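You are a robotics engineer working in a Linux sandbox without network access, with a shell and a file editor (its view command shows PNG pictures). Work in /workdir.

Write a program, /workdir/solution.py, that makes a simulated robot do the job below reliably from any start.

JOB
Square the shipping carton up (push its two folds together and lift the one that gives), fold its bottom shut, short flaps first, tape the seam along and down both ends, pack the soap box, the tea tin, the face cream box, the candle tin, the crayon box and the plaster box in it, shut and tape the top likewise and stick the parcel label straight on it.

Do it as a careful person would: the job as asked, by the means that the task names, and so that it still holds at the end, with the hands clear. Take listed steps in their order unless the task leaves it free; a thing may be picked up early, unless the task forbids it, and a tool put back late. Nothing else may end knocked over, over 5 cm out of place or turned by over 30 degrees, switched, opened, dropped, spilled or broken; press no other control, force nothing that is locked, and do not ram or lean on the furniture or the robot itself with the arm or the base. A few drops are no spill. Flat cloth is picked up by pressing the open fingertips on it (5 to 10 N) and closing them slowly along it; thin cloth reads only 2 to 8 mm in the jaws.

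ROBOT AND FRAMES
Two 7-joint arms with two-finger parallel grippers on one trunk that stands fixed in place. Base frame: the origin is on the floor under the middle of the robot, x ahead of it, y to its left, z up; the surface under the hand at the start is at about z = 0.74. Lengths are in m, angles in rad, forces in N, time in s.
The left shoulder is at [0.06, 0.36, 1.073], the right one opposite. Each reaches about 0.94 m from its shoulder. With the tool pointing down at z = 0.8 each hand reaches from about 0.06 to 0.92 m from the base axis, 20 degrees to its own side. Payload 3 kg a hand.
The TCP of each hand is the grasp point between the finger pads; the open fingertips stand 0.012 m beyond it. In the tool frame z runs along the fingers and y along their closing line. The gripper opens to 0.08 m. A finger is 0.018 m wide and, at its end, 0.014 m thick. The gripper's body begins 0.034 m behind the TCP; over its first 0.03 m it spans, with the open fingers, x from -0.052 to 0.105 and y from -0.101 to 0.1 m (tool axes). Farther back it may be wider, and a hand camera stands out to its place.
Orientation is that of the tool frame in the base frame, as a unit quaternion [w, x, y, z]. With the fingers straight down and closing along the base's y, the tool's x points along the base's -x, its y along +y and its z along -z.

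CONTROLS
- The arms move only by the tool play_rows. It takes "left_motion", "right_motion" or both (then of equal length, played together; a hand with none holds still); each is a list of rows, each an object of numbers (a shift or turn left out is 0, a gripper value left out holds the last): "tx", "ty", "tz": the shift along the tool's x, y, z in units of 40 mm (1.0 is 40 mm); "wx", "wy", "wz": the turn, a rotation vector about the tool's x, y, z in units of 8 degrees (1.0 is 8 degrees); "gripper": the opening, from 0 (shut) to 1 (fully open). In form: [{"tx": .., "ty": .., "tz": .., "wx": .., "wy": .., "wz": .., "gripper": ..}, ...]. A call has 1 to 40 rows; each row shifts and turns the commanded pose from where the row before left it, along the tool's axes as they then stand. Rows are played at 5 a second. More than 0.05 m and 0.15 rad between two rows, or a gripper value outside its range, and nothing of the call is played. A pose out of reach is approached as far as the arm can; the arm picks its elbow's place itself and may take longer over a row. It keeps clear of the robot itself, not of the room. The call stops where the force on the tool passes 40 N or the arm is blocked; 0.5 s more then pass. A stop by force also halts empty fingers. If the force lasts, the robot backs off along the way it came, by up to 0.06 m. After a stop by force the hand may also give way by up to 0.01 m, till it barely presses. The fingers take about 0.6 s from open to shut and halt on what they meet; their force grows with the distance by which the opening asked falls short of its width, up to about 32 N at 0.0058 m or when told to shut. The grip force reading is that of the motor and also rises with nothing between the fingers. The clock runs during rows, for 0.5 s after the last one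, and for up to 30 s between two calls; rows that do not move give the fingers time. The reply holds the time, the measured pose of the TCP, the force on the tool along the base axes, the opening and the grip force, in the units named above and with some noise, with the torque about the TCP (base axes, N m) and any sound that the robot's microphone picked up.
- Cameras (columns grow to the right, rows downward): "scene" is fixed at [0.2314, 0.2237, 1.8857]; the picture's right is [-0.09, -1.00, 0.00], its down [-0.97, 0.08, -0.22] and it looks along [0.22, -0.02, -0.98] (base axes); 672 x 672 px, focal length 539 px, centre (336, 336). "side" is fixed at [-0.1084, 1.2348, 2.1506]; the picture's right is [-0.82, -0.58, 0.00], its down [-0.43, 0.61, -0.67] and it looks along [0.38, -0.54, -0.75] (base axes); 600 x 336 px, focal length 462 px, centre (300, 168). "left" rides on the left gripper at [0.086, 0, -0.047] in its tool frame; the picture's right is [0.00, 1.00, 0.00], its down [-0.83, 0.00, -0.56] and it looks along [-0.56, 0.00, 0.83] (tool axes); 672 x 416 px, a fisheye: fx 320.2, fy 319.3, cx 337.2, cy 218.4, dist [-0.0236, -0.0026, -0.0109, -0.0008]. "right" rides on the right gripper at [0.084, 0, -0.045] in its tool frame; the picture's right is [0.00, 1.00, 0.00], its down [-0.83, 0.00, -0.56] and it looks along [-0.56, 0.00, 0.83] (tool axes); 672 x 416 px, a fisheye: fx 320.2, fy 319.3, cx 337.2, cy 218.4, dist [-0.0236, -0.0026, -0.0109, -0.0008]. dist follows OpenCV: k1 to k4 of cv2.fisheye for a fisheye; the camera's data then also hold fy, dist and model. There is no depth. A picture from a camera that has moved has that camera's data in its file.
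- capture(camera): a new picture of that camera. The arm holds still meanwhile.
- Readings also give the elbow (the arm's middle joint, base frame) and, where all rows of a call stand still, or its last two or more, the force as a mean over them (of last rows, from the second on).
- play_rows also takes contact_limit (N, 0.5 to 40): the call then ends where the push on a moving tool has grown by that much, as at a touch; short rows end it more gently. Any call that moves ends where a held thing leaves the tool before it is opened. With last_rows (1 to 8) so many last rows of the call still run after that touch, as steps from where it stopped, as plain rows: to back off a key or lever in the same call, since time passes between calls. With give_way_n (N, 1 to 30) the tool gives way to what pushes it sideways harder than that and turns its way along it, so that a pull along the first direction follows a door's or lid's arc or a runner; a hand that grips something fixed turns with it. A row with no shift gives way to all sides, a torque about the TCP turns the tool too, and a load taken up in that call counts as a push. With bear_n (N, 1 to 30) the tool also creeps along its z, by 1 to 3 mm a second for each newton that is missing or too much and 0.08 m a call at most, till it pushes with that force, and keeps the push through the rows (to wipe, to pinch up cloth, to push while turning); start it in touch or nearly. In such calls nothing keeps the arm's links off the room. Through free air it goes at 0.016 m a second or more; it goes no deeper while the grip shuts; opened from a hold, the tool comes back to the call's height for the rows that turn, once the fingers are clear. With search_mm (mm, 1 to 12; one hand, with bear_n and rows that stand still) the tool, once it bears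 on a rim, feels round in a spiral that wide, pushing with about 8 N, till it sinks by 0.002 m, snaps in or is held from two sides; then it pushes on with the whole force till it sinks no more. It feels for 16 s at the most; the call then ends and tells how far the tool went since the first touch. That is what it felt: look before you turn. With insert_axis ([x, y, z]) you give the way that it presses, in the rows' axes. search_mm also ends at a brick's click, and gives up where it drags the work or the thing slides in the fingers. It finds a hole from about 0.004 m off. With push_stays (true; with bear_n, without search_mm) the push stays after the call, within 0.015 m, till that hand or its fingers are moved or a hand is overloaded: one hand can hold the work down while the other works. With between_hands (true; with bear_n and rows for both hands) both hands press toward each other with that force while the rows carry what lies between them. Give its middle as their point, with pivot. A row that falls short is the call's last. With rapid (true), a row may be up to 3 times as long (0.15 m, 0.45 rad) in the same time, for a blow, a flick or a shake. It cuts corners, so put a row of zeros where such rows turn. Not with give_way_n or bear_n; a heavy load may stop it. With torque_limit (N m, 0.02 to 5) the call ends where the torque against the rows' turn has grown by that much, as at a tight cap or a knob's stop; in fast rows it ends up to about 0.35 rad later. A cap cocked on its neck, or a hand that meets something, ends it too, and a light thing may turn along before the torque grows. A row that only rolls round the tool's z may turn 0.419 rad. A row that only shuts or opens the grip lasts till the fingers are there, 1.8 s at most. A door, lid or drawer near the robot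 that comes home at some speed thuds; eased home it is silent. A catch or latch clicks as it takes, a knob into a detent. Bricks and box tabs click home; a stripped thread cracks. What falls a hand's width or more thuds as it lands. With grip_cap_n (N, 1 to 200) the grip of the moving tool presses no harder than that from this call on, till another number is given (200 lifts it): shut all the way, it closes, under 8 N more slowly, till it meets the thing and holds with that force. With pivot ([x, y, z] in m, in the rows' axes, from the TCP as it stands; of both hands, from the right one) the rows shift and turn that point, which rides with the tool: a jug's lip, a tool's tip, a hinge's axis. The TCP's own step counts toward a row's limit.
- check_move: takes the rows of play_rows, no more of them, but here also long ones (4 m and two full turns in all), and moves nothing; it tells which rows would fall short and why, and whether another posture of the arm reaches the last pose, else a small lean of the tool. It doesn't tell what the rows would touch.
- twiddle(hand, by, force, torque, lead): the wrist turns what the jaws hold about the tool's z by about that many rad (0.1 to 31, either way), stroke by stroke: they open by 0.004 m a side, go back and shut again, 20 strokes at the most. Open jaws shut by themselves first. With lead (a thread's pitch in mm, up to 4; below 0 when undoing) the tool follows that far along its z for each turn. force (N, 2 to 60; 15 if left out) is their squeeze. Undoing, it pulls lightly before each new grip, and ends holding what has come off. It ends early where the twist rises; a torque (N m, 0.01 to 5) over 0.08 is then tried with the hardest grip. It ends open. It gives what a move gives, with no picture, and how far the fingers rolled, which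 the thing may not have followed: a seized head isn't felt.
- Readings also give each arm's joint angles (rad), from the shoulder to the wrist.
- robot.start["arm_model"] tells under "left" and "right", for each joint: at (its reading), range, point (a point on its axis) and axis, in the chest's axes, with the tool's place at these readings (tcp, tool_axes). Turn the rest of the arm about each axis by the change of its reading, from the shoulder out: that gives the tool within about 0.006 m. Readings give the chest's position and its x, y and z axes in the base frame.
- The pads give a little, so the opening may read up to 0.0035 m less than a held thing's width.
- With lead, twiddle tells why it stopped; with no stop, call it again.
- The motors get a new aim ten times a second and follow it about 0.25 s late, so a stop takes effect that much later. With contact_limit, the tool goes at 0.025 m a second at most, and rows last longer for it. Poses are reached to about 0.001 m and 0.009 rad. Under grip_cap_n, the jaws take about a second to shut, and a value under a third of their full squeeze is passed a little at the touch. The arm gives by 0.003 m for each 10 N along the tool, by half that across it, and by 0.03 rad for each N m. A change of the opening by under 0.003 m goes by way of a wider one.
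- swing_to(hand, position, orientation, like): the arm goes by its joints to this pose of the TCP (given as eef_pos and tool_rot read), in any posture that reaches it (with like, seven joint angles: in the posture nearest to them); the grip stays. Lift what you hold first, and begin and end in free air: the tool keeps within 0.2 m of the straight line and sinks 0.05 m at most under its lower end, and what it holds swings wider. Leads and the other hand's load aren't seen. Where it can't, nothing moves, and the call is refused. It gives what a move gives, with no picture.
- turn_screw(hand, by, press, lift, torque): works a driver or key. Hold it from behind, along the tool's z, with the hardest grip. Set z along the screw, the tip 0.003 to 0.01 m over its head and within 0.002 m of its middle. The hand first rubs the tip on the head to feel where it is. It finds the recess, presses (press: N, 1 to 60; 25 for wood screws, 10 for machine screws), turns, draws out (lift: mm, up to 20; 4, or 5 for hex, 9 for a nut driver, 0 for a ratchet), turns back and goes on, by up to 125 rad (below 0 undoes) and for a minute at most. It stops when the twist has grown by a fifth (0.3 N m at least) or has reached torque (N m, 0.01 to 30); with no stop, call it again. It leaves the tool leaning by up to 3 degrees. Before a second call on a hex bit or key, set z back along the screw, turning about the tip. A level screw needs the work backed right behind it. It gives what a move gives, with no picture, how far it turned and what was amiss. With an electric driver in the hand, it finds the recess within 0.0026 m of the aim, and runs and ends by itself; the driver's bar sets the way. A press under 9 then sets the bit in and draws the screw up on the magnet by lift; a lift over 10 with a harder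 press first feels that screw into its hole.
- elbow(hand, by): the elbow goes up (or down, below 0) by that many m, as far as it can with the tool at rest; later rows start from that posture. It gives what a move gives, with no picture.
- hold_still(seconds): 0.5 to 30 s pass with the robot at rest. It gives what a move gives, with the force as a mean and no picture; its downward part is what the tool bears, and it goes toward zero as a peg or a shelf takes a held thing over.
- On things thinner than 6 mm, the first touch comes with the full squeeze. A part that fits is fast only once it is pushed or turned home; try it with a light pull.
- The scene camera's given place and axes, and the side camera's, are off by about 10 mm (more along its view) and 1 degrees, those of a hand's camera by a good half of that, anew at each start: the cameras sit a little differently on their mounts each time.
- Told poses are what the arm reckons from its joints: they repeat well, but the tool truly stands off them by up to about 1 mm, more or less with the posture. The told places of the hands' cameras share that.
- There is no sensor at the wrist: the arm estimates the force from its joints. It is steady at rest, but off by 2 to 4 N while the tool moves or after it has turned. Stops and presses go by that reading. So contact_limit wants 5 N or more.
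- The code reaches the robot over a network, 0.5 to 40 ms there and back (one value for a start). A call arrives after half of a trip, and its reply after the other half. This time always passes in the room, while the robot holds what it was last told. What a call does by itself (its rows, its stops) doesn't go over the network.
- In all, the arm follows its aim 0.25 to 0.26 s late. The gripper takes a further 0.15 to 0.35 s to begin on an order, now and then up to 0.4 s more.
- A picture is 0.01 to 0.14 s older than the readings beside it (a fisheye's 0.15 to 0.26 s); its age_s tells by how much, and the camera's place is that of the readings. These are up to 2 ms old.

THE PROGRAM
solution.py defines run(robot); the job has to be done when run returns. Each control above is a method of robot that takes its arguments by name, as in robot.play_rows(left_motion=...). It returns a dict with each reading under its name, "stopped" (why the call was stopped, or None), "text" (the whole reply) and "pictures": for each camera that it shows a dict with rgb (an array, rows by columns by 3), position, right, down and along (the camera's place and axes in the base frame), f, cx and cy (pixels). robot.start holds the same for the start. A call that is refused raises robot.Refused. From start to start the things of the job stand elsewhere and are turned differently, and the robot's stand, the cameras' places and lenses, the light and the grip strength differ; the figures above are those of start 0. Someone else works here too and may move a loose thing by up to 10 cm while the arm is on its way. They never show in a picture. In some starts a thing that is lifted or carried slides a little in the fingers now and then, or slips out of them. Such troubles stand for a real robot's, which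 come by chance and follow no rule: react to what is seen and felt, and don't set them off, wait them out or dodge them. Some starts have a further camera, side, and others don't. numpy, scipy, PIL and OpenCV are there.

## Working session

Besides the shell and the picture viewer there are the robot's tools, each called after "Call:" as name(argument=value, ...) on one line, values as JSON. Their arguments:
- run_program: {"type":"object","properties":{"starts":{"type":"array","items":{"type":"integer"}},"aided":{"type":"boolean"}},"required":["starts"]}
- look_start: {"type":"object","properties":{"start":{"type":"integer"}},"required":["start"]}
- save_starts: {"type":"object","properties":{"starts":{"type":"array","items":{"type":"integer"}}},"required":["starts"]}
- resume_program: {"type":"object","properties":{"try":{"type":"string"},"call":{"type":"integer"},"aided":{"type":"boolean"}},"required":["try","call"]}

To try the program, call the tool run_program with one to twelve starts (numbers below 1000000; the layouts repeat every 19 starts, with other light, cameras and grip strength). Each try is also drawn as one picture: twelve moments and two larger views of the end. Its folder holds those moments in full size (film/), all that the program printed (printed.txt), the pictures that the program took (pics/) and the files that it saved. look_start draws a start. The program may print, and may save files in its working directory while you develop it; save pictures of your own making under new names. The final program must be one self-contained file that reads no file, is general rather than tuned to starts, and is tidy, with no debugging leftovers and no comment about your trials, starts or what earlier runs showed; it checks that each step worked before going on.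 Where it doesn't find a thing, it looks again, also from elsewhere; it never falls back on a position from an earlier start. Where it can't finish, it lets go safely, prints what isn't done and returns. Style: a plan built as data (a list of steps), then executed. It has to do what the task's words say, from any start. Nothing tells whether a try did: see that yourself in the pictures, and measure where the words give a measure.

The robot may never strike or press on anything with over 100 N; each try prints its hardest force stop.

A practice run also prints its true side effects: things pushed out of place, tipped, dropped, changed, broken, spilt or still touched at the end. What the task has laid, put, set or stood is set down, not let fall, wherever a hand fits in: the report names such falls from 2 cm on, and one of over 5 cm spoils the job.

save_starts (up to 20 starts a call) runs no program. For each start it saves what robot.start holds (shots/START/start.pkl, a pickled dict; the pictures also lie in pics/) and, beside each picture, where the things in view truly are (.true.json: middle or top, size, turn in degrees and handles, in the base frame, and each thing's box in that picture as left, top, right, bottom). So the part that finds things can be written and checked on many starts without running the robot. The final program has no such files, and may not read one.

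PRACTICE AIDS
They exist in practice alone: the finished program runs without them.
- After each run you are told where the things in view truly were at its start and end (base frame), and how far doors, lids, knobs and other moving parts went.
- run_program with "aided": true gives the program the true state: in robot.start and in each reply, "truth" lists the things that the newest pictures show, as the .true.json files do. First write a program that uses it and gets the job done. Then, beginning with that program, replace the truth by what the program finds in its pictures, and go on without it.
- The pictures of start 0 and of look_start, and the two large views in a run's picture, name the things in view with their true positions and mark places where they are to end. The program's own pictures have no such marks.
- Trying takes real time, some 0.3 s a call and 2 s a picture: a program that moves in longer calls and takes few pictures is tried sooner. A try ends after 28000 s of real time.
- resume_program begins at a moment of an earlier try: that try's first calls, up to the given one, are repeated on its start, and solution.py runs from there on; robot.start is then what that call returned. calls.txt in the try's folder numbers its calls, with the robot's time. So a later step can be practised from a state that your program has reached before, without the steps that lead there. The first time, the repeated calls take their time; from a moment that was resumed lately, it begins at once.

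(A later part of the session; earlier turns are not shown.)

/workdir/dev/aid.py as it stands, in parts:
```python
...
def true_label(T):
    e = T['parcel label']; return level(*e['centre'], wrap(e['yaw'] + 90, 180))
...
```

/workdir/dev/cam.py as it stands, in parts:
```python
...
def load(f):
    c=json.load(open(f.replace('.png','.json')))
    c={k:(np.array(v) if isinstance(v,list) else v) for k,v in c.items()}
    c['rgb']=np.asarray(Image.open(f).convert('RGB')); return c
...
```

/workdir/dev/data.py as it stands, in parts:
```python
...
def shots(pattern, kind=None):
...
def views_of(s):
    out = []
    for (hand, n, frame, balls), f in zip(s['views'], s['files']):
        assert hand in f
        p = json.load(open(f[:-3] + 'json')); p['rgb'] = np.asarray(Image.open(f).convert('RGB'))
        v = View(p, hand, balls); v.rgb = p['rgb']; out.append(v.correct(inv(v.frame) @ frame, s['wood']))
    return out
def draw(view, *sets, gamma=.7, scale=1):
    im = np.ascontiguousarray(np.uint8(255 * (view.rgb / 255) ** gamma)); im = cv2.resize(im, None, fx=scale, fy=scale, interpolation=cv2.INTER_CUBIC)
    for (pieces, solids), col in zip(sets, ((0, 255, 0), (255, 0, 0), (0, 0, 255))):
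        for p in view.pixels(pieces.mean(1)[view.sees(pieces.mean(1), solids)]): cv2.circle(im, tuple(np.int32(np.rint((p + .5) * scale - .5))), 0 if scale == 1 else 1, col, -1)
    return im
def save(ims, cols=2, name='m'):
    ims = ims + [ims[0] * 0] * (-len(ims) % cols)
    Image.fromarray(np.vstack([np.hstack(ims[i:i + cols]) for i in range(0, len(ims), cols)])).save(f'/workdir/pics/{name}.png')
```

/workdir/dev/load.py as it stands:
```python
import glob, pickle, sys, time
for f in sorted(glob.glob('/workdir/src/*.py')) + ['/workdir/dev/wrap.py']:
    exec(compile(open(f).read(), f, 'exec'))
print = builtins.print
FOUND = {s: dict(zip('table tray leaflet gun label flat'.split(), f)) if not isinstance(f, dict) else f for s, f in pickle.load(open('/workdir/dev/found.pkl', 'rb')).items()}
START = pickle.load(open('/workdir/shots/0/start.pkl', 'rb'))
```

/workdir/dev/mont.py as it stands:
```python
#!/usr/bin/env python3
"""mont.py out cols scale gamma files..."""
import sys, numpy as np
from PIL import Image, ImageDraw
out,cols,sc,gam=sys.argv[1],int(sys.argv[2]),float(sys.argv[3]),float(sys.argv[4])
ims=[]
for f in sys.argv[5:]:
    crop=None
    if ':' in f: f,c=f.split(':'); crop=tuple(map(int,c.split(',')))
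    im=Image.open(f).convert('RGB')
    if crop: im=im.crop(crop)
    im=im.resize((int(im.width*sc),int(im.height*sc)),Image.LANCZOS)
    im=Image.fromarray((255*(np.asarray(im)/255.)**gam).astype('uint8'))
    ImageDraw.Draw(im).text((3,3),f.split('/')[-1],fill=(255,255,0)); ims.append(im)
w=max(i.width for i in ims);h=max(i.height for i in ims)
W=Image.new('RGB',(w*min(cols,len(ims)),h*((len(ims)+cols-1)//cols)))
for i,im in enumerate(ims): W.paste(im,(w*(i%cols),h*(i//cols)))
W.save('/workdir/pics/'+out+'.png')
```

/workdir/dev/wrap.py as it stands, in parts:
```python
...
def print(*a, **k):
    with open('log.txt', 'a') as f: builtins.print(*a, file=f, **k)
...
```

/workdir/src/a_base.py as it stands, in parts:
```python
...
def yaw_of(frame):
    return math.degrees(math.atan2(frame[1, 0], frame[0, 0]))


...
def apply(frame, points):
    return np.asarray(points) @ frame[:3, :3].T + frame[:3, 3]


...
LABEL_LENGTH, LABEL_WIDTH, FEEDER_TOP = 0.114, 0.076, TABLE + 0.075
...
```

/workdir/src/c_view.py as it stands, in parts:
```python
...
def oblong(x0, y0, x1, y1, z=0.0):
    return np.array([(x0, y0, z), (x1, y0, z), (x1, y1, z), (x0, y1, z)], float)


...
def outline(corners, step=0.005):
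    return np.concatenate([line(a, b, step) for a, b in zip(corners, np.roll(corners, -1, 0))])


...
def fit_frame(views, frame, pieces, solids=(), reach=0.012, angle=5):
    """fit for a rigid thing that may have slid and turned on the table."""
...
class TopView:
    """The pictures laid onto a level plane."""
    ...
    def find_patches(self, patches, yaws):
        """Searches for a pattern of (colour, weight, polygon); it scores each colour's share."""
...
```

```bash
cd /workdir && cat src/c_view.py src/f_eyes.py | head -300
```

```text
# ---------------------------------------------------------------------------- sight

# Colours as log(red / green) and log(blue / green), less the same for the table's wood.
COLOURS = {"wood": (0, 0), "grey": (-0.23, 0.37), "yellow": (-0.05, -0.62), "green": (-0.9, -0.03),
           "pink": (0.15, 0.48), "purple": (0.1, 0.95), "orange": (0.3, -0.5), "blue": (-0.7, 0.75)}


class View:
    """One picture of a hand's fisheye camera."""

    def __init__(self, picture, hand, robot_balls):
        self.hand, self.lens = hand, picture
        self.told = self.frame = pose(picture["position"]) @ axes(vec(*picture["along"]), vec(*picture["right"]))
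        self.centre, self.focal = vec(picture["cx"], picture["cy"]), vec(picture["f"], picture["fy"])
        self.light = np.log(picture["rgb"].astype("f4") + 8)
        rows, columns = self.light.shape[:2]
        pixels = np.stack(np.meshgrid(np.arange(2, columns, 4), np.arange(2, rows, 4)), -1)
        rays, clear = self.rays(pixels), norm(pixels - self.centre, axis=-1) < 330
        for ball in robot_balls:
            way = ball[:3] - self.eye
            if norm(way) > ball[3] + 0.02:
                clear &= rays @ way < math.sqrt(way @ way - ball[3] ** 2)
        clear[[0, -1]] = False
        self.clear = cv2.resize(clear.astype("f4"), (columns, rows), interpolation=cv2.INTER_NEAREST)
        smooth = cv2.GaussianBlur(self.light, (0, 0), 0.9)
        self.slopes = [cv2.Sobel(smooth, -1, 1 - k, k) / 8 for k in (0, 1)]
        self.masks = {}

    @property
    def eye(self):
        return self.frame[:3, 3]

    def correct(self, mount, wood):
        """Allows for how the camera sits on its mount, and sorts the pixels by colour."""
        self.frame = self.told @ mount
        light = cv2.GaussianBlur(self.light, (0, 0), 0.8) - wood
        tint, shade = light[..., ::2] - light[..., 1:2], light.mean(-1)
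        nearest = np.argmin([((tint - colour) ** 2).sum(-1) for colour in COLOURS.values()], axis=0)
        masks = {name: nearest == k for k, name in enumerate(COLOURS)}
        sample = (self.clear > 0) & (masks["wood"] | (masks["wood"].mean() < 0.03))
        shade -= np.median(shade[sample])
        masks["white"], masks["dark"] = masks["grey"] & (shade > 0.15), masks["grey"] & (shade <= 0.15)
        self.masks = {name: mask.astype("f4") for name, mask in masks.items()}
        return self

    def bent(self, angle):
        return 1 + sum(k * angle ** (2 * n + 2) for n, k in enumerate(self.lens["dist"]))

    def pixels(self, points):
        local = (points - self.eye) @ self.frame[:3, :3]
        aside = norm(local[..., :2], axis=-1, keepdims=True) + 1e-12
        angle = np.minimum(np.arctan2(aside, local[..., 2:]), 1.4)
        return self.centre + self.focal * local[..., :2] / aside * angle * self.bent(angle)

    def rays(self, pixels):
        aside = (pixels - self.centre) / self.focal + 1e-9
        angle = seen = norm(aside, axis=-1, keepdims=True)
        for _ in range(6):
            angle = np.minimum(seen / self.bent(angle), 1.4)
        return np.concatenate([aside / seen * np.sin(angle), np.cos(angle)], -1) @ self.frame[:3, :3].T

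    def sees(self, points, solids=()):
        seen = sample(self.clear, self.pixels(points)) > 0.9
        for solid in solids:
            seen &= ~solid.hides(self.eye, points)
        return seen

    def edge(self, pixels, normals):
        """From 0 to 1, how clearly an edge with the row's normal runs through each pixel."""
        right, down = (sample(slope, pixels) for slope in self.slopes)
        a, b = normals.T[:, :, None, None]
        step = np.maximum(norm(a * right + b * down, axis=-1) - 2 * norm(b * right - a * down, axis=-1), 0)
        return step / (step + 0.04)

    def across(self, pieces):
        """Where the pieces of an edge lie in the picture, and their normals there."""
        ends = self.pixels(pieces)
        return ends.mean(1), unit(ends[:, 1] - ends[:, 0])[:, ::-1] * (-1, 1)

    def along(self, pieces):
        """How clearly an edge runs along each piece, within a pixel."""
        if not len(pieces):
            return []
        pixels, normals = self.across(pieces)
        return self.edge(pixels[:, None] + normals[:, None] * [[-1], [0], [1]], normals).max(1)


def sample(image, pixels):
    grid = np.float32(pixels if pixels.ndim == 3 else pixels[None])
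    return cv2.remap(image, grid, None, cv2.INTER_LINEAR).reshape(pixels.shape[:-1] + image.shape[2:])


def oblong(x0, y0, x1, y1, z=0.0):
    return np.array([(x0, y0, z), (x1, y0, z), (x1, y1, z), (x0, y1, z)], float)


def disc(centre, radius):
    return centre + radius * np.array([(cos(a), sin(a), 0) for a in range(0, 360, 10)])


def line(a, b, step=0.005):
    """A straight edge, cut into short pieces."""
    points = np.linspace(a, b, math.ceil(norm(np.subtract(a, b)) / step - 1e-6) + 1)
    return np.stack([points[:-1], points[1:]], 1)


def outline(corners, step=0.005):
    return np.concatenate([line(a, b, step) for a, b in zip(corners, np.roll(corners, -1, 0))])


def fit(views, model, values, spans, rounds=(1, 0.35, 0.12, 0.04)):
    """Lays a model's edges on the pictures' edges; returns the values and how well they lie.

    model(*values) gives the pieces of its edges and the solids that may hide them.
    """
    values, spans = vec(*values), vec(*spans)
    ticks = np.linspace(-1, 1, {1: 41, 2: 21, 3: 13, 4: 7}[len(values)])
    grid, middle, quality = np.array(list(itertools.product(ticks, repeat=len(values)))), 60, 0.0
    for share in rounds:
        pieces, solids = model(*values)
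        nudged = [model(*(values + nudge))[0].mean(1) for nudge in np.diag(spans * share / 100)]
        score, count = np.zeros(len(grid)), 0
        for view in views:
            seen = view.sees(pieces.mean(1), solids)
            if not seen.any():
                continue
            pixels, normals = view.pixels(pieces[seen].mean(1)), view.across(pieces[seen])[1]
            rates = np.array([100 * ((view.pixels(n[seen]) - pixels) * normals).sum(1) for n in nudged])
            reach = np.abs(rates).sum(0) + 1e-6
            offsets = reach[:, None, None] * np.linspace(-1, 1, 2 * middle + 1)[:, None]
            edges = view.edge(pixels[:, None] + normals[:, None] * offsets, normals)
            edges = maximum_filter1d(edges, 2 * (middle // len(ticks) // 2) + 1, axis=1)
            index = np.rint(middle * (1 + grid @ rates / reach)).astype(int)
            score += edges[np.arange(len(edges)), index].sum(1)
            count += len(edges)
        if count:
            values, quality = values + grid[score.argmax()] * spans * share, score.max() / count
    return values, quality


def quality_of(fitted):
    return fitted[1]


def fit_frame(views, frame, pieces, solids=(), reach=0.012, angle=5):
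    """fit for a rigid thing that may have slid and turned on the table."""
    def model(x, y, yaw):
        placed = level(x, y, frame[2, 3], yaw)
        return apply(placed, pieces), [Box(placed @ s.frame, -s.half, s.half) for s in solids]

    (x, y, yaw), quality = fit(views, model, (*frame[:2, 3], yaw_of(frame)), (reach, reach, angle))
    return level(x, y, frame[2, 3], yaw), quality


class TopView:
    """The pictures laid onto a level plane."""

    def __init__(self, views, z, low=(0.1, -0.75), high=(1.1, 0.85), cell=0.004):
        self.views, self.z, self.cell = views, z, cell
        self.xs, self.ys = (np.arange(a, b, cell) for a, b in zip(low, high))
        self.points = np.stack(np.broadcast_arrays(self.xs, self.ys[:, None], z), -1)
        self.pixels = [view.pixels(self.points) for view in views]
        self.weights = [(sample(view.clear, pixels) > 0.9) / norm(self.points - view.eye, axis=-1) ** 6
                        for view, pixels in zip(views, self.pixels)]

    def blend(self, layers):
        return np.float32(sum(w * layer for w, layer in zip(self.weights, layers)) / (sum(self.weights) + 1e-9))

    def colour(self, name):
        return self.blend(sample(view.masks[name], pixels) for view, pixels in zip(self.views, self.pixels))

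    def strokes(self):
        """The edges, as the cosine and sine of twice their normals' angle."""
        layers = []
        for view, pixels in zip(self.views, self.pixels):
            shade = cv2.GaussianBlur(sample(view.light.mean(-1), pixels), (0, 0), 0.7)
            slope = (cv2.Sobel(shade, -1, 1, 0) + 1j * cv2.Sobel(shade, -1, 0, 1)) / 8
            layers.append(slope ** 2 / (np.abs(slope) ** 2 + 0.02 ** 2))
        parts = [self.blend(part(layer) for layer in layers) for part in (np.real, np.imag)]
        return [part - cv2.GaussianBlur(part, (0, 0), 5) for part in parts]

    def search(self, layers, kernels, yaws):
        """The frame at which kernels(yaw) agree best with the layers, and how well."""
        best = (None, -np.inf)
        for yaw in yaws:
            score = sum(cv2.filter2D(layer, -1, kernel, borderType=cv2.BORDER_CONSTANT)
                        for layer, kernel in zip(layers, kernels(yaw)))
            row, column = np.unravel_index(score.argmax(), score.shape)
            if score[row, column] > best[1]:
                best = level(self.xs[column], self.ys[row], self.z, yaw), score[row, column]
        return best

    def find_patches(self, patches, yaws):
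        """Searches for a pattern of (colour, weight, polygon); it scores each colour's share."""
        size = int(max(norm(shape[:, :2], axis=1).max() for _, _, shape in patches) / self.cell) + 2
        names = sorted({name for name, _, _ in patches})

        def kernels(yaw):
            drawn = {name: np.zeros((2 * size + 1,) * 2, "f4") for name in names}
            for name, weight, shape in patches:
                corners = np.int32(16 * (apply(turn(Z, yaw), shape)[:, :2] / self.cell + size))
                patch = cv2.fillPoly(np.zeros_like(drawn[name]), [corners], 1, shift=4)
                drawn[name] += weight * patch / patch.sum()
            return drawn.values()

        return self.search([self.colour(name) for name in names], kernels, yaws)

    def find_edges(self, pieces, yaws):
        size = int(norm(pieces[..., :2], axis=-1).max() / self.cell) + 3

        def kernels(yaw):
            turned = apply(turn(Z, yaw), pieces)
            columns, rows = np.rint(turned.mean(1)[:, :2] / self.cell + size).astype(int).T
            along = unit(turned[:, 1] - turned[:, 0])
            drawn = np.zeros((2 * size + 1,) * 2, "c8")
            drawn[rows, columns] = -(along[:, 0] + 1j * along[:, 1]) ** 2 / len(pieces)
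            return [cv2.GaussianBlur(part.copy(), (0, 0), 0.6) for part in (drawn.real, drawn.imag)]

        return self.search(self.strokes(), kernels, yaws)


def wood_colour(views):
    light = np.concatenate([view.light[view.clear > 0][::7] for view in views])
    warmth = light[:, 0] - light[:, 2]
    return np.median(light[warmth > np.percentile(warmth, 85) - 0.2], axis=0)


def camera_mounts(views):
    """How each hand's camera sits off its told place: rays to the same spot have to meet."""
    top, spots = TopView(views, TABLE + 0.04, (0.2, -0.65), (1.05, 0.8), 0.0012), []
    for view, pixels in zip(views, top.pixels):
        shade = cv2.normalize(np.exp(view.light.mean(-1) / 2), None, 0, 255, cv2.NORM_MINMAX)
        clear = sample(cv2.erode(view.clear, np.ones((13, 13))), pixels)
        keys, looks = cv2.SIFT_create(1500, contrastThreshold=0.02).detectAndCompute(
            np.uint8(sample(shade, pixels)), np.uint8(clear))
        points = sample(np.float32(top.points), np.array([key.pt for key in keys]) - 0.25)
        spots.append((unit(points - view.eye) @ view.frame[:3, :3], looks))
    pairs = np.unique([(i, j, *spots[i][0][best.queryIdx], *spots[j][0][best.trainIdx])
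                       for i, j in itertools.combinations(range(len(views)), 2)
                       for best, second in cv2.BFMatcher().knnMatch(spots[i][1], spots[j][1], k=2)
                       if best.distance < 0.72 * second.distance], axis=0)

    def mounts(values):
        return {hand: pose(v[:3], Rotation.from_rotvec(v[3:]).as_matrix())
                for hand, v in zip(HANDS, values.reshape(2, 6))}

    def meeting(values, pairs):
        """By how many pixels each pair of rays miss each other, and at what height."""
        mount = mounts(values)
        frames = np.array([view.told @ mount[view.hand] for view in views])
        one, two = frames[pairs[:, :2].astype(int).T]
        a = np.einsum("nij,nj->ni", one[:, :3, :3], pairs[:, 2:5])
        b = np.einsum("nij,nj->ni", two[:, :3, :3], pairs[:, 5:])
        base, normal = two[:, :3, 3] - one[:, :3, 3], np.cross(a, b)
        far_a, far_b = ((np.cross(base, ray) * normal).sum(1) / (normal ** 2).sum(1) for ray in (b, a))
        miss = views[0].focal[0] * (base * unit(normal)).sum(1) / np.hypot(far_a, far_b)
        return miss, one[:, 2, 3] + far_a * a[:, 2]

    values, usual = np.zeros(12), np.tile([0.006] * 3 + [0.008] * 3, 2)
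    miss, height = meeting(values, pairs)
    pairs = pairs[(np.abs(miss) < 20) & (height > TABLE - 0.06) & (height < TABLE + 0.3)]
    if len(pairs) < 60:
        raise Trouble("the pictures show too little to set the hands' cameras by")
    for leeway in (4, 1, 0.4):
        values = least_squares(lambda v: np.r_[meeting(v, pairs)[0], 0.4 * v / usual], values,
                               loss="cauchy", f_scale=leeway, x_scale=usual).x
    return mounts(values)


class Eyes:
    """Takes pictures with the hands' cameras."""

    def __init__(self, rig):
        self.rig, self.mounts, self.wood = rig, None, None

    def take(self, hands=HANDS):
        self.rig.wait()
        balls = np.concatenate([self.rig.body(hand)[0] for hand in HANDS])
        return [View(self.rig.robot.capture(camera=hand)["pictures"][hand], hand, balls) for hand in hands]

    def corrected(self, views):
        return [view.correct(self.mounts[view.hand], self.wood) for view in views]

    def calibrate(self, views):
        self.mounts, self.wood = camera_mounts(views), wood_colour(views)
        return self.corrected(views)

    def snap(self, *hands):
        return self.corrected(self.take(hands or HANDS))
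```

```bash
cd /workdir && cat > /tmp/l.py <<'E'
exec(open('dev/data.py').read())
ims=[]
for s in shots('063*','label'):
    if s['step']<33: continue
    k=s['args'][0]; z=k['z']
    if z==FEEDER_TOP: continue
    V=views_of(s); area={a:k[a] for a in ('low','high')}
    a, b = LABEL_LENGTH / 2, LABEL_WIDTH / 2
    paper, sur = oblong(-a, -b, a, b), oblong(-a - 0.014, -b - 0.014, a + 0.014, b + 0.014)
    top=TopView(V,z,**area)
    f,score=top.find_patches([("white", 2, paper), ("white", -1.7, sur)], range(-90, 90, 6))
    g,q=fit_frame(V,f,outline(paper,.003),reach=.008)
    t=true_label(s['truth'])
    print(s['name'], round(score,2), round(q,2), ((g-t)[:3,3]*1000).round(), round(yaw_of(g)-yaw_of(t),1), s['truth']['parcel label'].get('foot_top_z'))
    if len(ims)<1 or s['name'][:6]!=last: ims.append(draw(V[0],(apply(g,outline(paper,.003)),[])))
    last=s['name'][:6]
save(ims)
E
python3 /tmp/l.py
```

```text
063_38:56 step 33 0.05 0.21 [-94.   4.  24.] -87.7 [0.845, 0.921]
063_38:57 step 33 0.07 0.33 [ 38. -85.  24.] -87.6 [0.845, 0.921]
063_38:58 step 33 0.03 0.38 [  -4. -114.   24.] -86.3 [0.845, 0.921]
063_38:59 step 33 0.24 0.23 [112.  -6.  24.] 56.9 [0.845, 0.921]
063_39:63 step 33 0.08 0.41 [-116.   -8.   25.] -81.4 [0.844, 0.919]
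063_39:64 step 33 0.05 0.36 [ 29. -60.  25.] -87.8 [0.845, 0.919]
063_39:65 step 33 0.05 0.33 [  -1. -117.   25.] -88.1 [0.845, 0.919]
063_39:66 step 33 0.15 0.2 [86. 47. 25.] -92.5 [0.845, 0.919]
063_41:61 step 33 0.18 0.23 [-105.   23.   26.] -71.1 [0.845, 0.918]
063_41:62 step 33 0.0 0.17 [ 31. -95.  26.] 18.1 [0.845, 0.918]
063_41:63 step 33 0.0 0.1 [14. -1. 26.] -61.6 [0.845, 0.918]
063_41:64 step 33 0.03 0.31 [83. 37. 26.] -68.4 [0.845, 0.918]
```

View /workdir/pics/m.png

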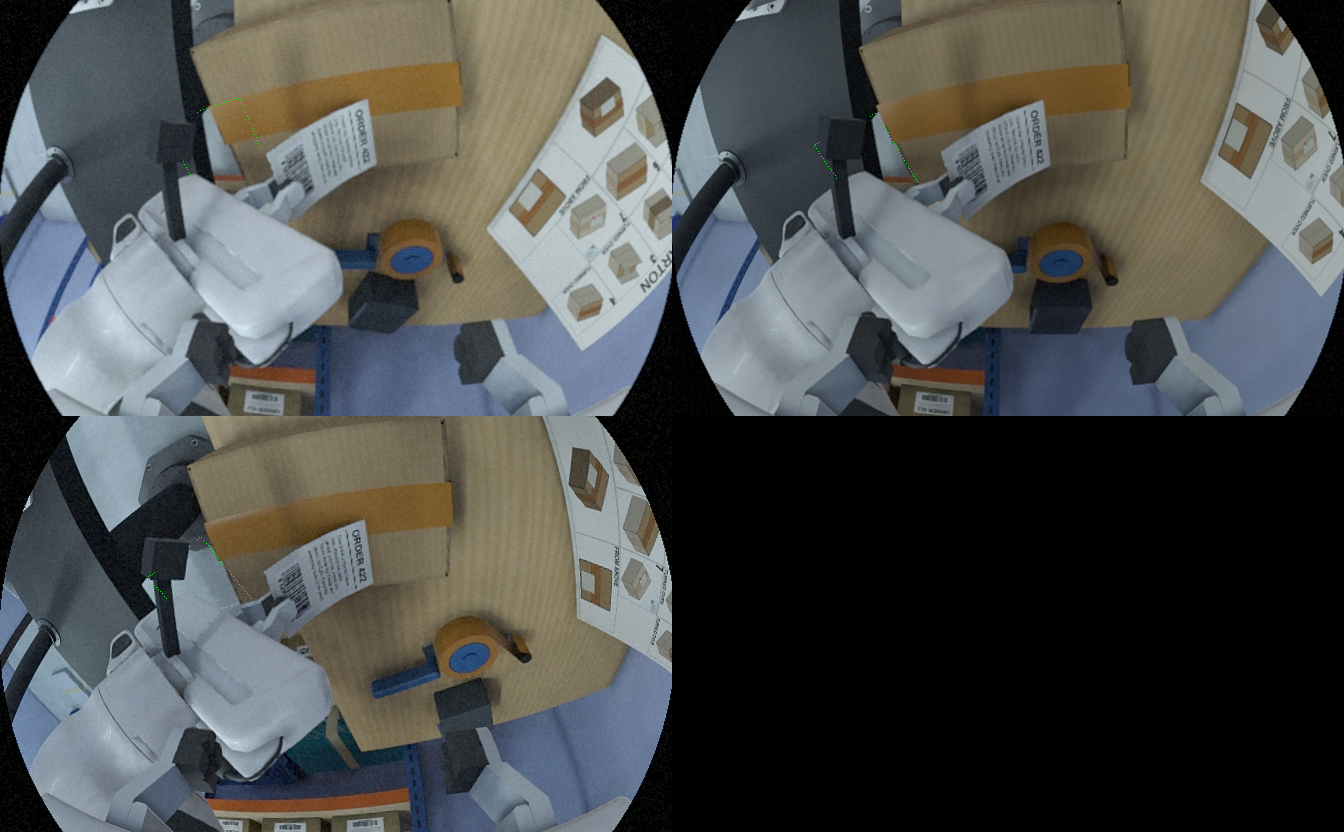

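```bash
cd /workdir; ls bak; grep -l "def take_label" bak/*/*.py dev/*.py | head; for d in runs/*; do if grep -q "parcel@r" $d/log.txt 2>/dev/null; then echo $d; fi; done
```

```text
src_0245
src_0330
src_0410
src_0510
src_0600
src_0700
src_0800b
src_0815
bak/src_0600/h_job.py
bak/src_0700/h_job.py
bak/src_0800b/h_job.py
bak/src_0815/h_job.py
runs/052_start3
runs/063_start38
runs/063_start39
runs/063_start41
```

```bash
cd /workdir && grep -n -i -A48 "def .*label" bak/src_0510/h_job.py | cut -c1-150 | head -80; grep -n "LABEL_PINCH\s*=" -r bak/*/; grep -n -i "label\|parcel" runs/052_start3/log.txt | tail -22 | cut -c1-220
```

```text
451:    def stick_label(self):
452-        rig, frame = self.rig, self.carton.frame
453-        pinch = shift(-0.042, 0, 0.003) @ turn(Y, 50) @ shift(-0.013) @ axes(X, Y)
454-        rig.reach(right=look_pose(self.label[:3, 3], -45, 64, 0.22), jaws={"right": 0.036})
455-        self.label = self.locate("label", lambda views: find_label(views, **around(self.label, 0.2)), self.label, "right")
456-        grip = self.label @ pinch
457-        back = self.label @ shift(-0.04) @ pinch
458-        rig.reach(right=[lifted(back, 0.06), back, grip])
459-        rig.go(right=back)
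460-        rig.go(right=grip, speed=0.08)
461-        rig.jaws("right", 0)
462-        rig.go(right=self.label @ shift(-0.07, 0, 0.07) @ pinch, speed=0.06)
463-        rig.load["right"] = np.array(beads((0, 0, 0.03), (0, 0, 0.09), 0.04))
464-        rig.rise("right")
465-        goal = frame @ shift(0, -0.045, CARD / 2)
466-        lay = [goal @ shift(0, 0, z) @ pinch for z in (0.14, 0.09, 0.016)]
467-        press = goal @ fingertip((0.04, 0, 0), turn(Y, 25) @ axes(-Z, X))
468-        rig.reach(right=lay)
469-        find_label_held(self.eyes.snap(), rig.tool("right"))
470-        rig.go(right=lay[1:], speed=0.08)
471-        rig.reach(left=[lifted(press, 0.06), press], jaws={"left": 0.02})
472-        rig.go(left=lifted(press, 0.001), speed=0.06)
473-        rig.jaws("right", 0.006)
474-        rig.go(right=[goal @ shift(-0.03, 0, 0.03) @ pinch, goal @ shift(-0.08, 0, 0.1) @ pinch], speed=0.06)
475-        rig.load["right"] = NO_BALLS
476-        rig.reach(right=self.watch("right", 0.42))
477-        for y in (0, -0.025, 0.025):
478-            spot = goal @ fingertip((0, y, 0), axes(-Z, Y))
479-            rig.rise("left", by=0.015, jaws={"left": 0})
480-            rig.reach(left=[lifted(spot, 0.015), spot])
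481-            rig.go(left=lifted(spot, -0.002), speed=0.025)
482-            rig.jaws("left", OPEN)
483-        rig.rise("left")
484-        self.see_carton()
485-
486-
487-Step = namedtuple("Step", "title action arguments", defaults=[()])
488-
489-
490-def shutting(part, depth):
491-    return [Step(f"fold the {part}'s short flaps", Job.fold_short, (depth,)),
492-            Step(f"fold the {part}'s long flaps", Job.fold_long),
493-            Step("take the tape gun", Job.take_gun),
494-            Step(f"tape the {part}", Job.tape),
495-            Step("put the tape gun back", Job.return_gun)]
496-
497-
498-PLAN = [
499-    Step("find the things", Job.survey),
bak/src_0600/g_poses.py:141:LABEL_PINCH = shift(-0.042, 0, 0.003) @ turn(Y, 50) @ shift(-0.013) @ axes(X, Y)
bak/src_0700/g_poses.py:142:LABEL_PINCH = shift(-0.042, 0, 0.003) @ turn(Y, 50) @ shift(-0.013) @ axes(X, Y)
bak/src_0800b/g_poses.py:147:LABEL_PINCH = shift(-0.042, 0, 0.003) @ turn(Y, 50) @ shift(-0.013) @ axes(X, Y)
bak/src_0815/g_poses.py:147:LABEL_PINCH = shift(-0.042, 0, 0.003) @ turn(Y, 50) @ shift(-0.013) @ axes(X, Y)
14:LABEL (0.690,-0.478,11) err [-1.  2.] 1
385:== 27 stick the label on (call 379, cpu 67, 05:00:49)
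388:LABEL (0.690,-0.479,10) err [-1.  1.] 0
392:  #386 play1 t=640.6 R(0.642,-0.488,0.836) F(-2,5,15) o3.7 | parcel@r=-2,33,42 
393:  #387 play9 t=643.0 R(0.571,-0.500,0.898) F(-0,2,0) o0.3 | parcel@r=-1,-10,57 
394:  #388 play2 t=644.0 R(0.571,-0.500,0.959) F(-0,2,2) o0.3 | parcel@r=-2,-7,58 
395:  #389 swin t=648.5 R(0.603,-0.242,0.982) F(-1,-5,1) o0.3 | parcel@r=-2,3,58 
396:  #390 swin t=650.2 R(0.568,-0.138,0.985) F(1,-6,-1) o0.3 | parcel@r=-1,-1,58 
397:  #391 swin t=652.3 R(0.531,-0.048,1.000) F(1,-4,-1) o0.3 | parcel@r=-1,-6,58 
400:  #396 play9 t=656.6 R(0.530,-0.048,0.877) F(1,-3,-1) o0.3 | C=598,98,792,-7,90 teati=682,30,768,82,0 crayon=672,-42,757,81,0 plaste=584,-30,757,82,0 parcel@r=-2,29,45 
403:  #399 play1 t=663.4 R(0.530,-0.048,0.877) F(-0,-3,-1) o6.5 | parcel=580,-57,859,-98,0 
404:  #400 play11 t=666.1 R(0.451,-0.038,0.960) F(1,-1,-1) o6.5 | parcel=574,-56,845,-98,0 
406:  #402 play1 t=675.3 L(0.626,-0.060,0.874) F(-2,1,1) o0.0 | parcel@l=-35,2,48 
407:  #403 play12 t=678.2 L(0.582,-0.054,0.874) F(2,-1,-0) o0.0 | parcel@l=-3,-7,29 
408:  #404 play4 t=679.5 L(0.581,-0.054,0.857) F(0,0,0) o0.0 | parcel@l=-2,-7,12 
410:  #406 play1 t=682.3 L(0.581,-0.054,0.872) F(0,-1,0) o0.0 | parcel@l=-2,-7,27 
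411:  #407 play1 t=683.1 L(0.578,-0.079,0.874) F(2,-0,0) o0.0 | parcel@l=22,-7,29 
412:  #408 play4 t=684.4 L(0.578,-0.079,0.858) F(1,-0,0) o0.0 | parcel@l=23,-7,12 
414:  #410 play1 t=687.4 L(0.578,-0.079,0.872) F(0,-1,-0) o0.0 | parcel@l=22,-7,27 
415:  #411 play2 t=688.3 L(0.584,-0.030,0.875) F(0,-0,-0) o0.0 | parcel@l=-28,-8,30 
416:  #412 play4 t=689.7 L(0.584,-0.030,0.857) F(0,-1,1) o0.0 | parcel@l=-27,-8,12 
```

```bash
cd /workdir && for d in runs/0[4-6]*; do [ -f $d/log.txt ] || continue; awk -v d=$(basename $d) '/^== /{k=$2" "$3" "$4" "$5" "$6} /left the tool/ && /^ *#/{print d, k, $0}' $d/log.txt | sed -e 's/\([^0-9]\)0\.\([0-9]\)/\1.\2/g; s/: the held thing.*//; s/  */ /g' | cut -c1-200; done; grep -c "" runs/063_start40/log.txt; dev/lg 063_start40 10 11 | tail -12; grep -n "bluet=" runs/063_start40/log.txt | tail -3 | cut -c1-200
```

```text
056_start11 9 start the tape on #149 swin t=282.5 R(.588,.016,1.026) F(0,-4,-1) o.0 | bbf=86 C=472,174,876,-173,90 bluet=516,24,960,99,177 STOP stopped (right hand)
056_start5 9 start the tape on #205 swin t=388.9 R(.631,-.011,.994) F(0,1,0) o.0 | bbf=88 fbf=88 C=524,175,877,-180,90 STOP stopped (right hand)
056_start8 17 pack the soap box #205 play16 t=360.6 L(.454,.407,1.010) F(-0,-2,-0) o.0 | soapb=488,499,781,104,90 STOP stopped in row 8 (left hand)
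061_start11 9 start the tape on #140 play6 t=272.2 R(.631,.072,1.169) F(4,-4,-1) o.0 | bbf=88 fbf=87 heard: thud STOP stopped in row 6 (right hand)
063_start39 33 take the label (call #569 play1 t=932.3 R(.445,-.323,.878) F(-1,-4,-1) o.0 | parcel@r=-1,15,51 STOP stopped in row 1 (right hand)
063_start40 11 put the tape gun #123 play20 t=253.8 R(.564,-.372,.971) F(3,0,-1) o.0 | bluet=496,-435,758,0,90 heard: thud STOP stopped in row 19 (right hand)
063_start41 17 pack the soap box #207 play13 t=379.4 L(.565,.333,.903) F(-1,-1,0) o.0 | STOP stopped in row 3 (left hand)
063_start41 33 take the label (call #531 play9 t=870.3 R(.597,-.502,.867) F(-2,3,-0) o.0 | parcel=634,-495,795,-73,105 STOP stopped in row 7 (right hand)
533
 #120 play8 t=246.5 R(.316,.038,1.062) F(-6,-3,-6) o25.9 M1.2 | heard: snap 
 #121 play5 t=248.2 R(.325,.038,1.163) F(-0,-2,-7) o22.1 M.5 | bluet@r=33,1,-15,16,-14 
 #122 play3 t=249.4 L(.537,.148,1.025) F(-1,2,1) o79.9 | C=537,110,876,179,90 
== 11 put the tape gun back (call 122,cpu 52,08:08)
 #123 play20 t=253.8 R(.564,-.372,.971) F(3,0,-1) o.0 | bluet=496,-435,758,0,90 heard: thud STOP stopped in row 19 (right hand): the held thing left the tool; the commanded pose is now the measured on
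 #124 play1 t=254.6 L(.535,.149,1.025) F(-1,2,3) o79.9 | 
TROUBLE return_gun:1913>lower_gun:1856
Trouble in the step 'put the tape gun back': stopped in row 19 (right hand): the held thing left the tool; the commanded pose is now the measured one
 #126 play3 t=255.8 L(.535,.149,1.069) F(-1,2,2) o79.9 | 
== 11 put the tape gun back (call 126,cpu 52,08:08)
 #127 play1 t=257.1 R(.564,-.373,.971) F(-0,0,-1) o44.4 | 
 #128 play2 t=258.0 R(.564,-.373,1.041) F(1,-1,-1) o44.4 | 
134:  #123 play20 t=253.8 R(0.564,-0.372,0.971) F(3,0,-1) o0.0 | bluet=496,-435,758,0,90 heard: thud STOP stopped in row 19 (right hand): the held thing left the tool; the commanded pose is now the me
```

```bash
cd /workdir && ls runs/063_start40/pics | grep png | tail -32 | tr '\n' ' '; ls runs/063_start40/pics/*scene.png
```

```text
408_right.png 416_left.png 424_left.png 425_right.png 432_left.png 433_right.png 441_left.png 442_right.png 462_right.png 465_right.png 468_right.png 471_right.png 476_right.png 477_scene.png 484_right.png 487_right.png 490_right.png 493_right.png 498_right.png 499_scene.png 506_right.png 509_right.png 512_right.png 515_right.png 520_right.png 521_scene.png 528_right.png 531_right.png 534_right.png 537_right.png 542_right.png 543_scene.png runs/063_start40/pics/000_scene.png
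runs/063_start40/pics/152_scene.png
runs/063_start40/pics/310_scene.png
runs/063_start40/pics/477_scene.png
runs/063_start40/pics/499_scene.png
runs/063_start40/pics/521_scene.png
runs/063_start40/pics/543_scene.png
```

```bash
cd /workdir && P=runs/063_start40/pics; python3 dev/mont.py m 2 1 0.7 $P/152_scene.png:200,0,672,416 $P/477_scene.png:200,0,672,416 $P/462_right.png:100,0,572,416 $P/465_right.png:100,0,572,416; python3 - <<'E'
import pickle
S=pickle.load(open('/workdir/runs/063_start40/shots.pkl','rb'))
last=None
for s in S:
    e=s['truth'].get('blue tape gun')
    if e and e['centre']!=last: print(s['step'], e); last=e['centre']
E
```

```text
0 {'name': 'blue tape gun', 'centre': [0.617, -0.361, 0.769], 'size': [0.307, 0.125, 0.058], 'yaw': -4.0, 'tilt': 0, 'foot_top_z': [0.74, 0.798], 'handles': [[0.522, -0.371, 0.769]]}
```

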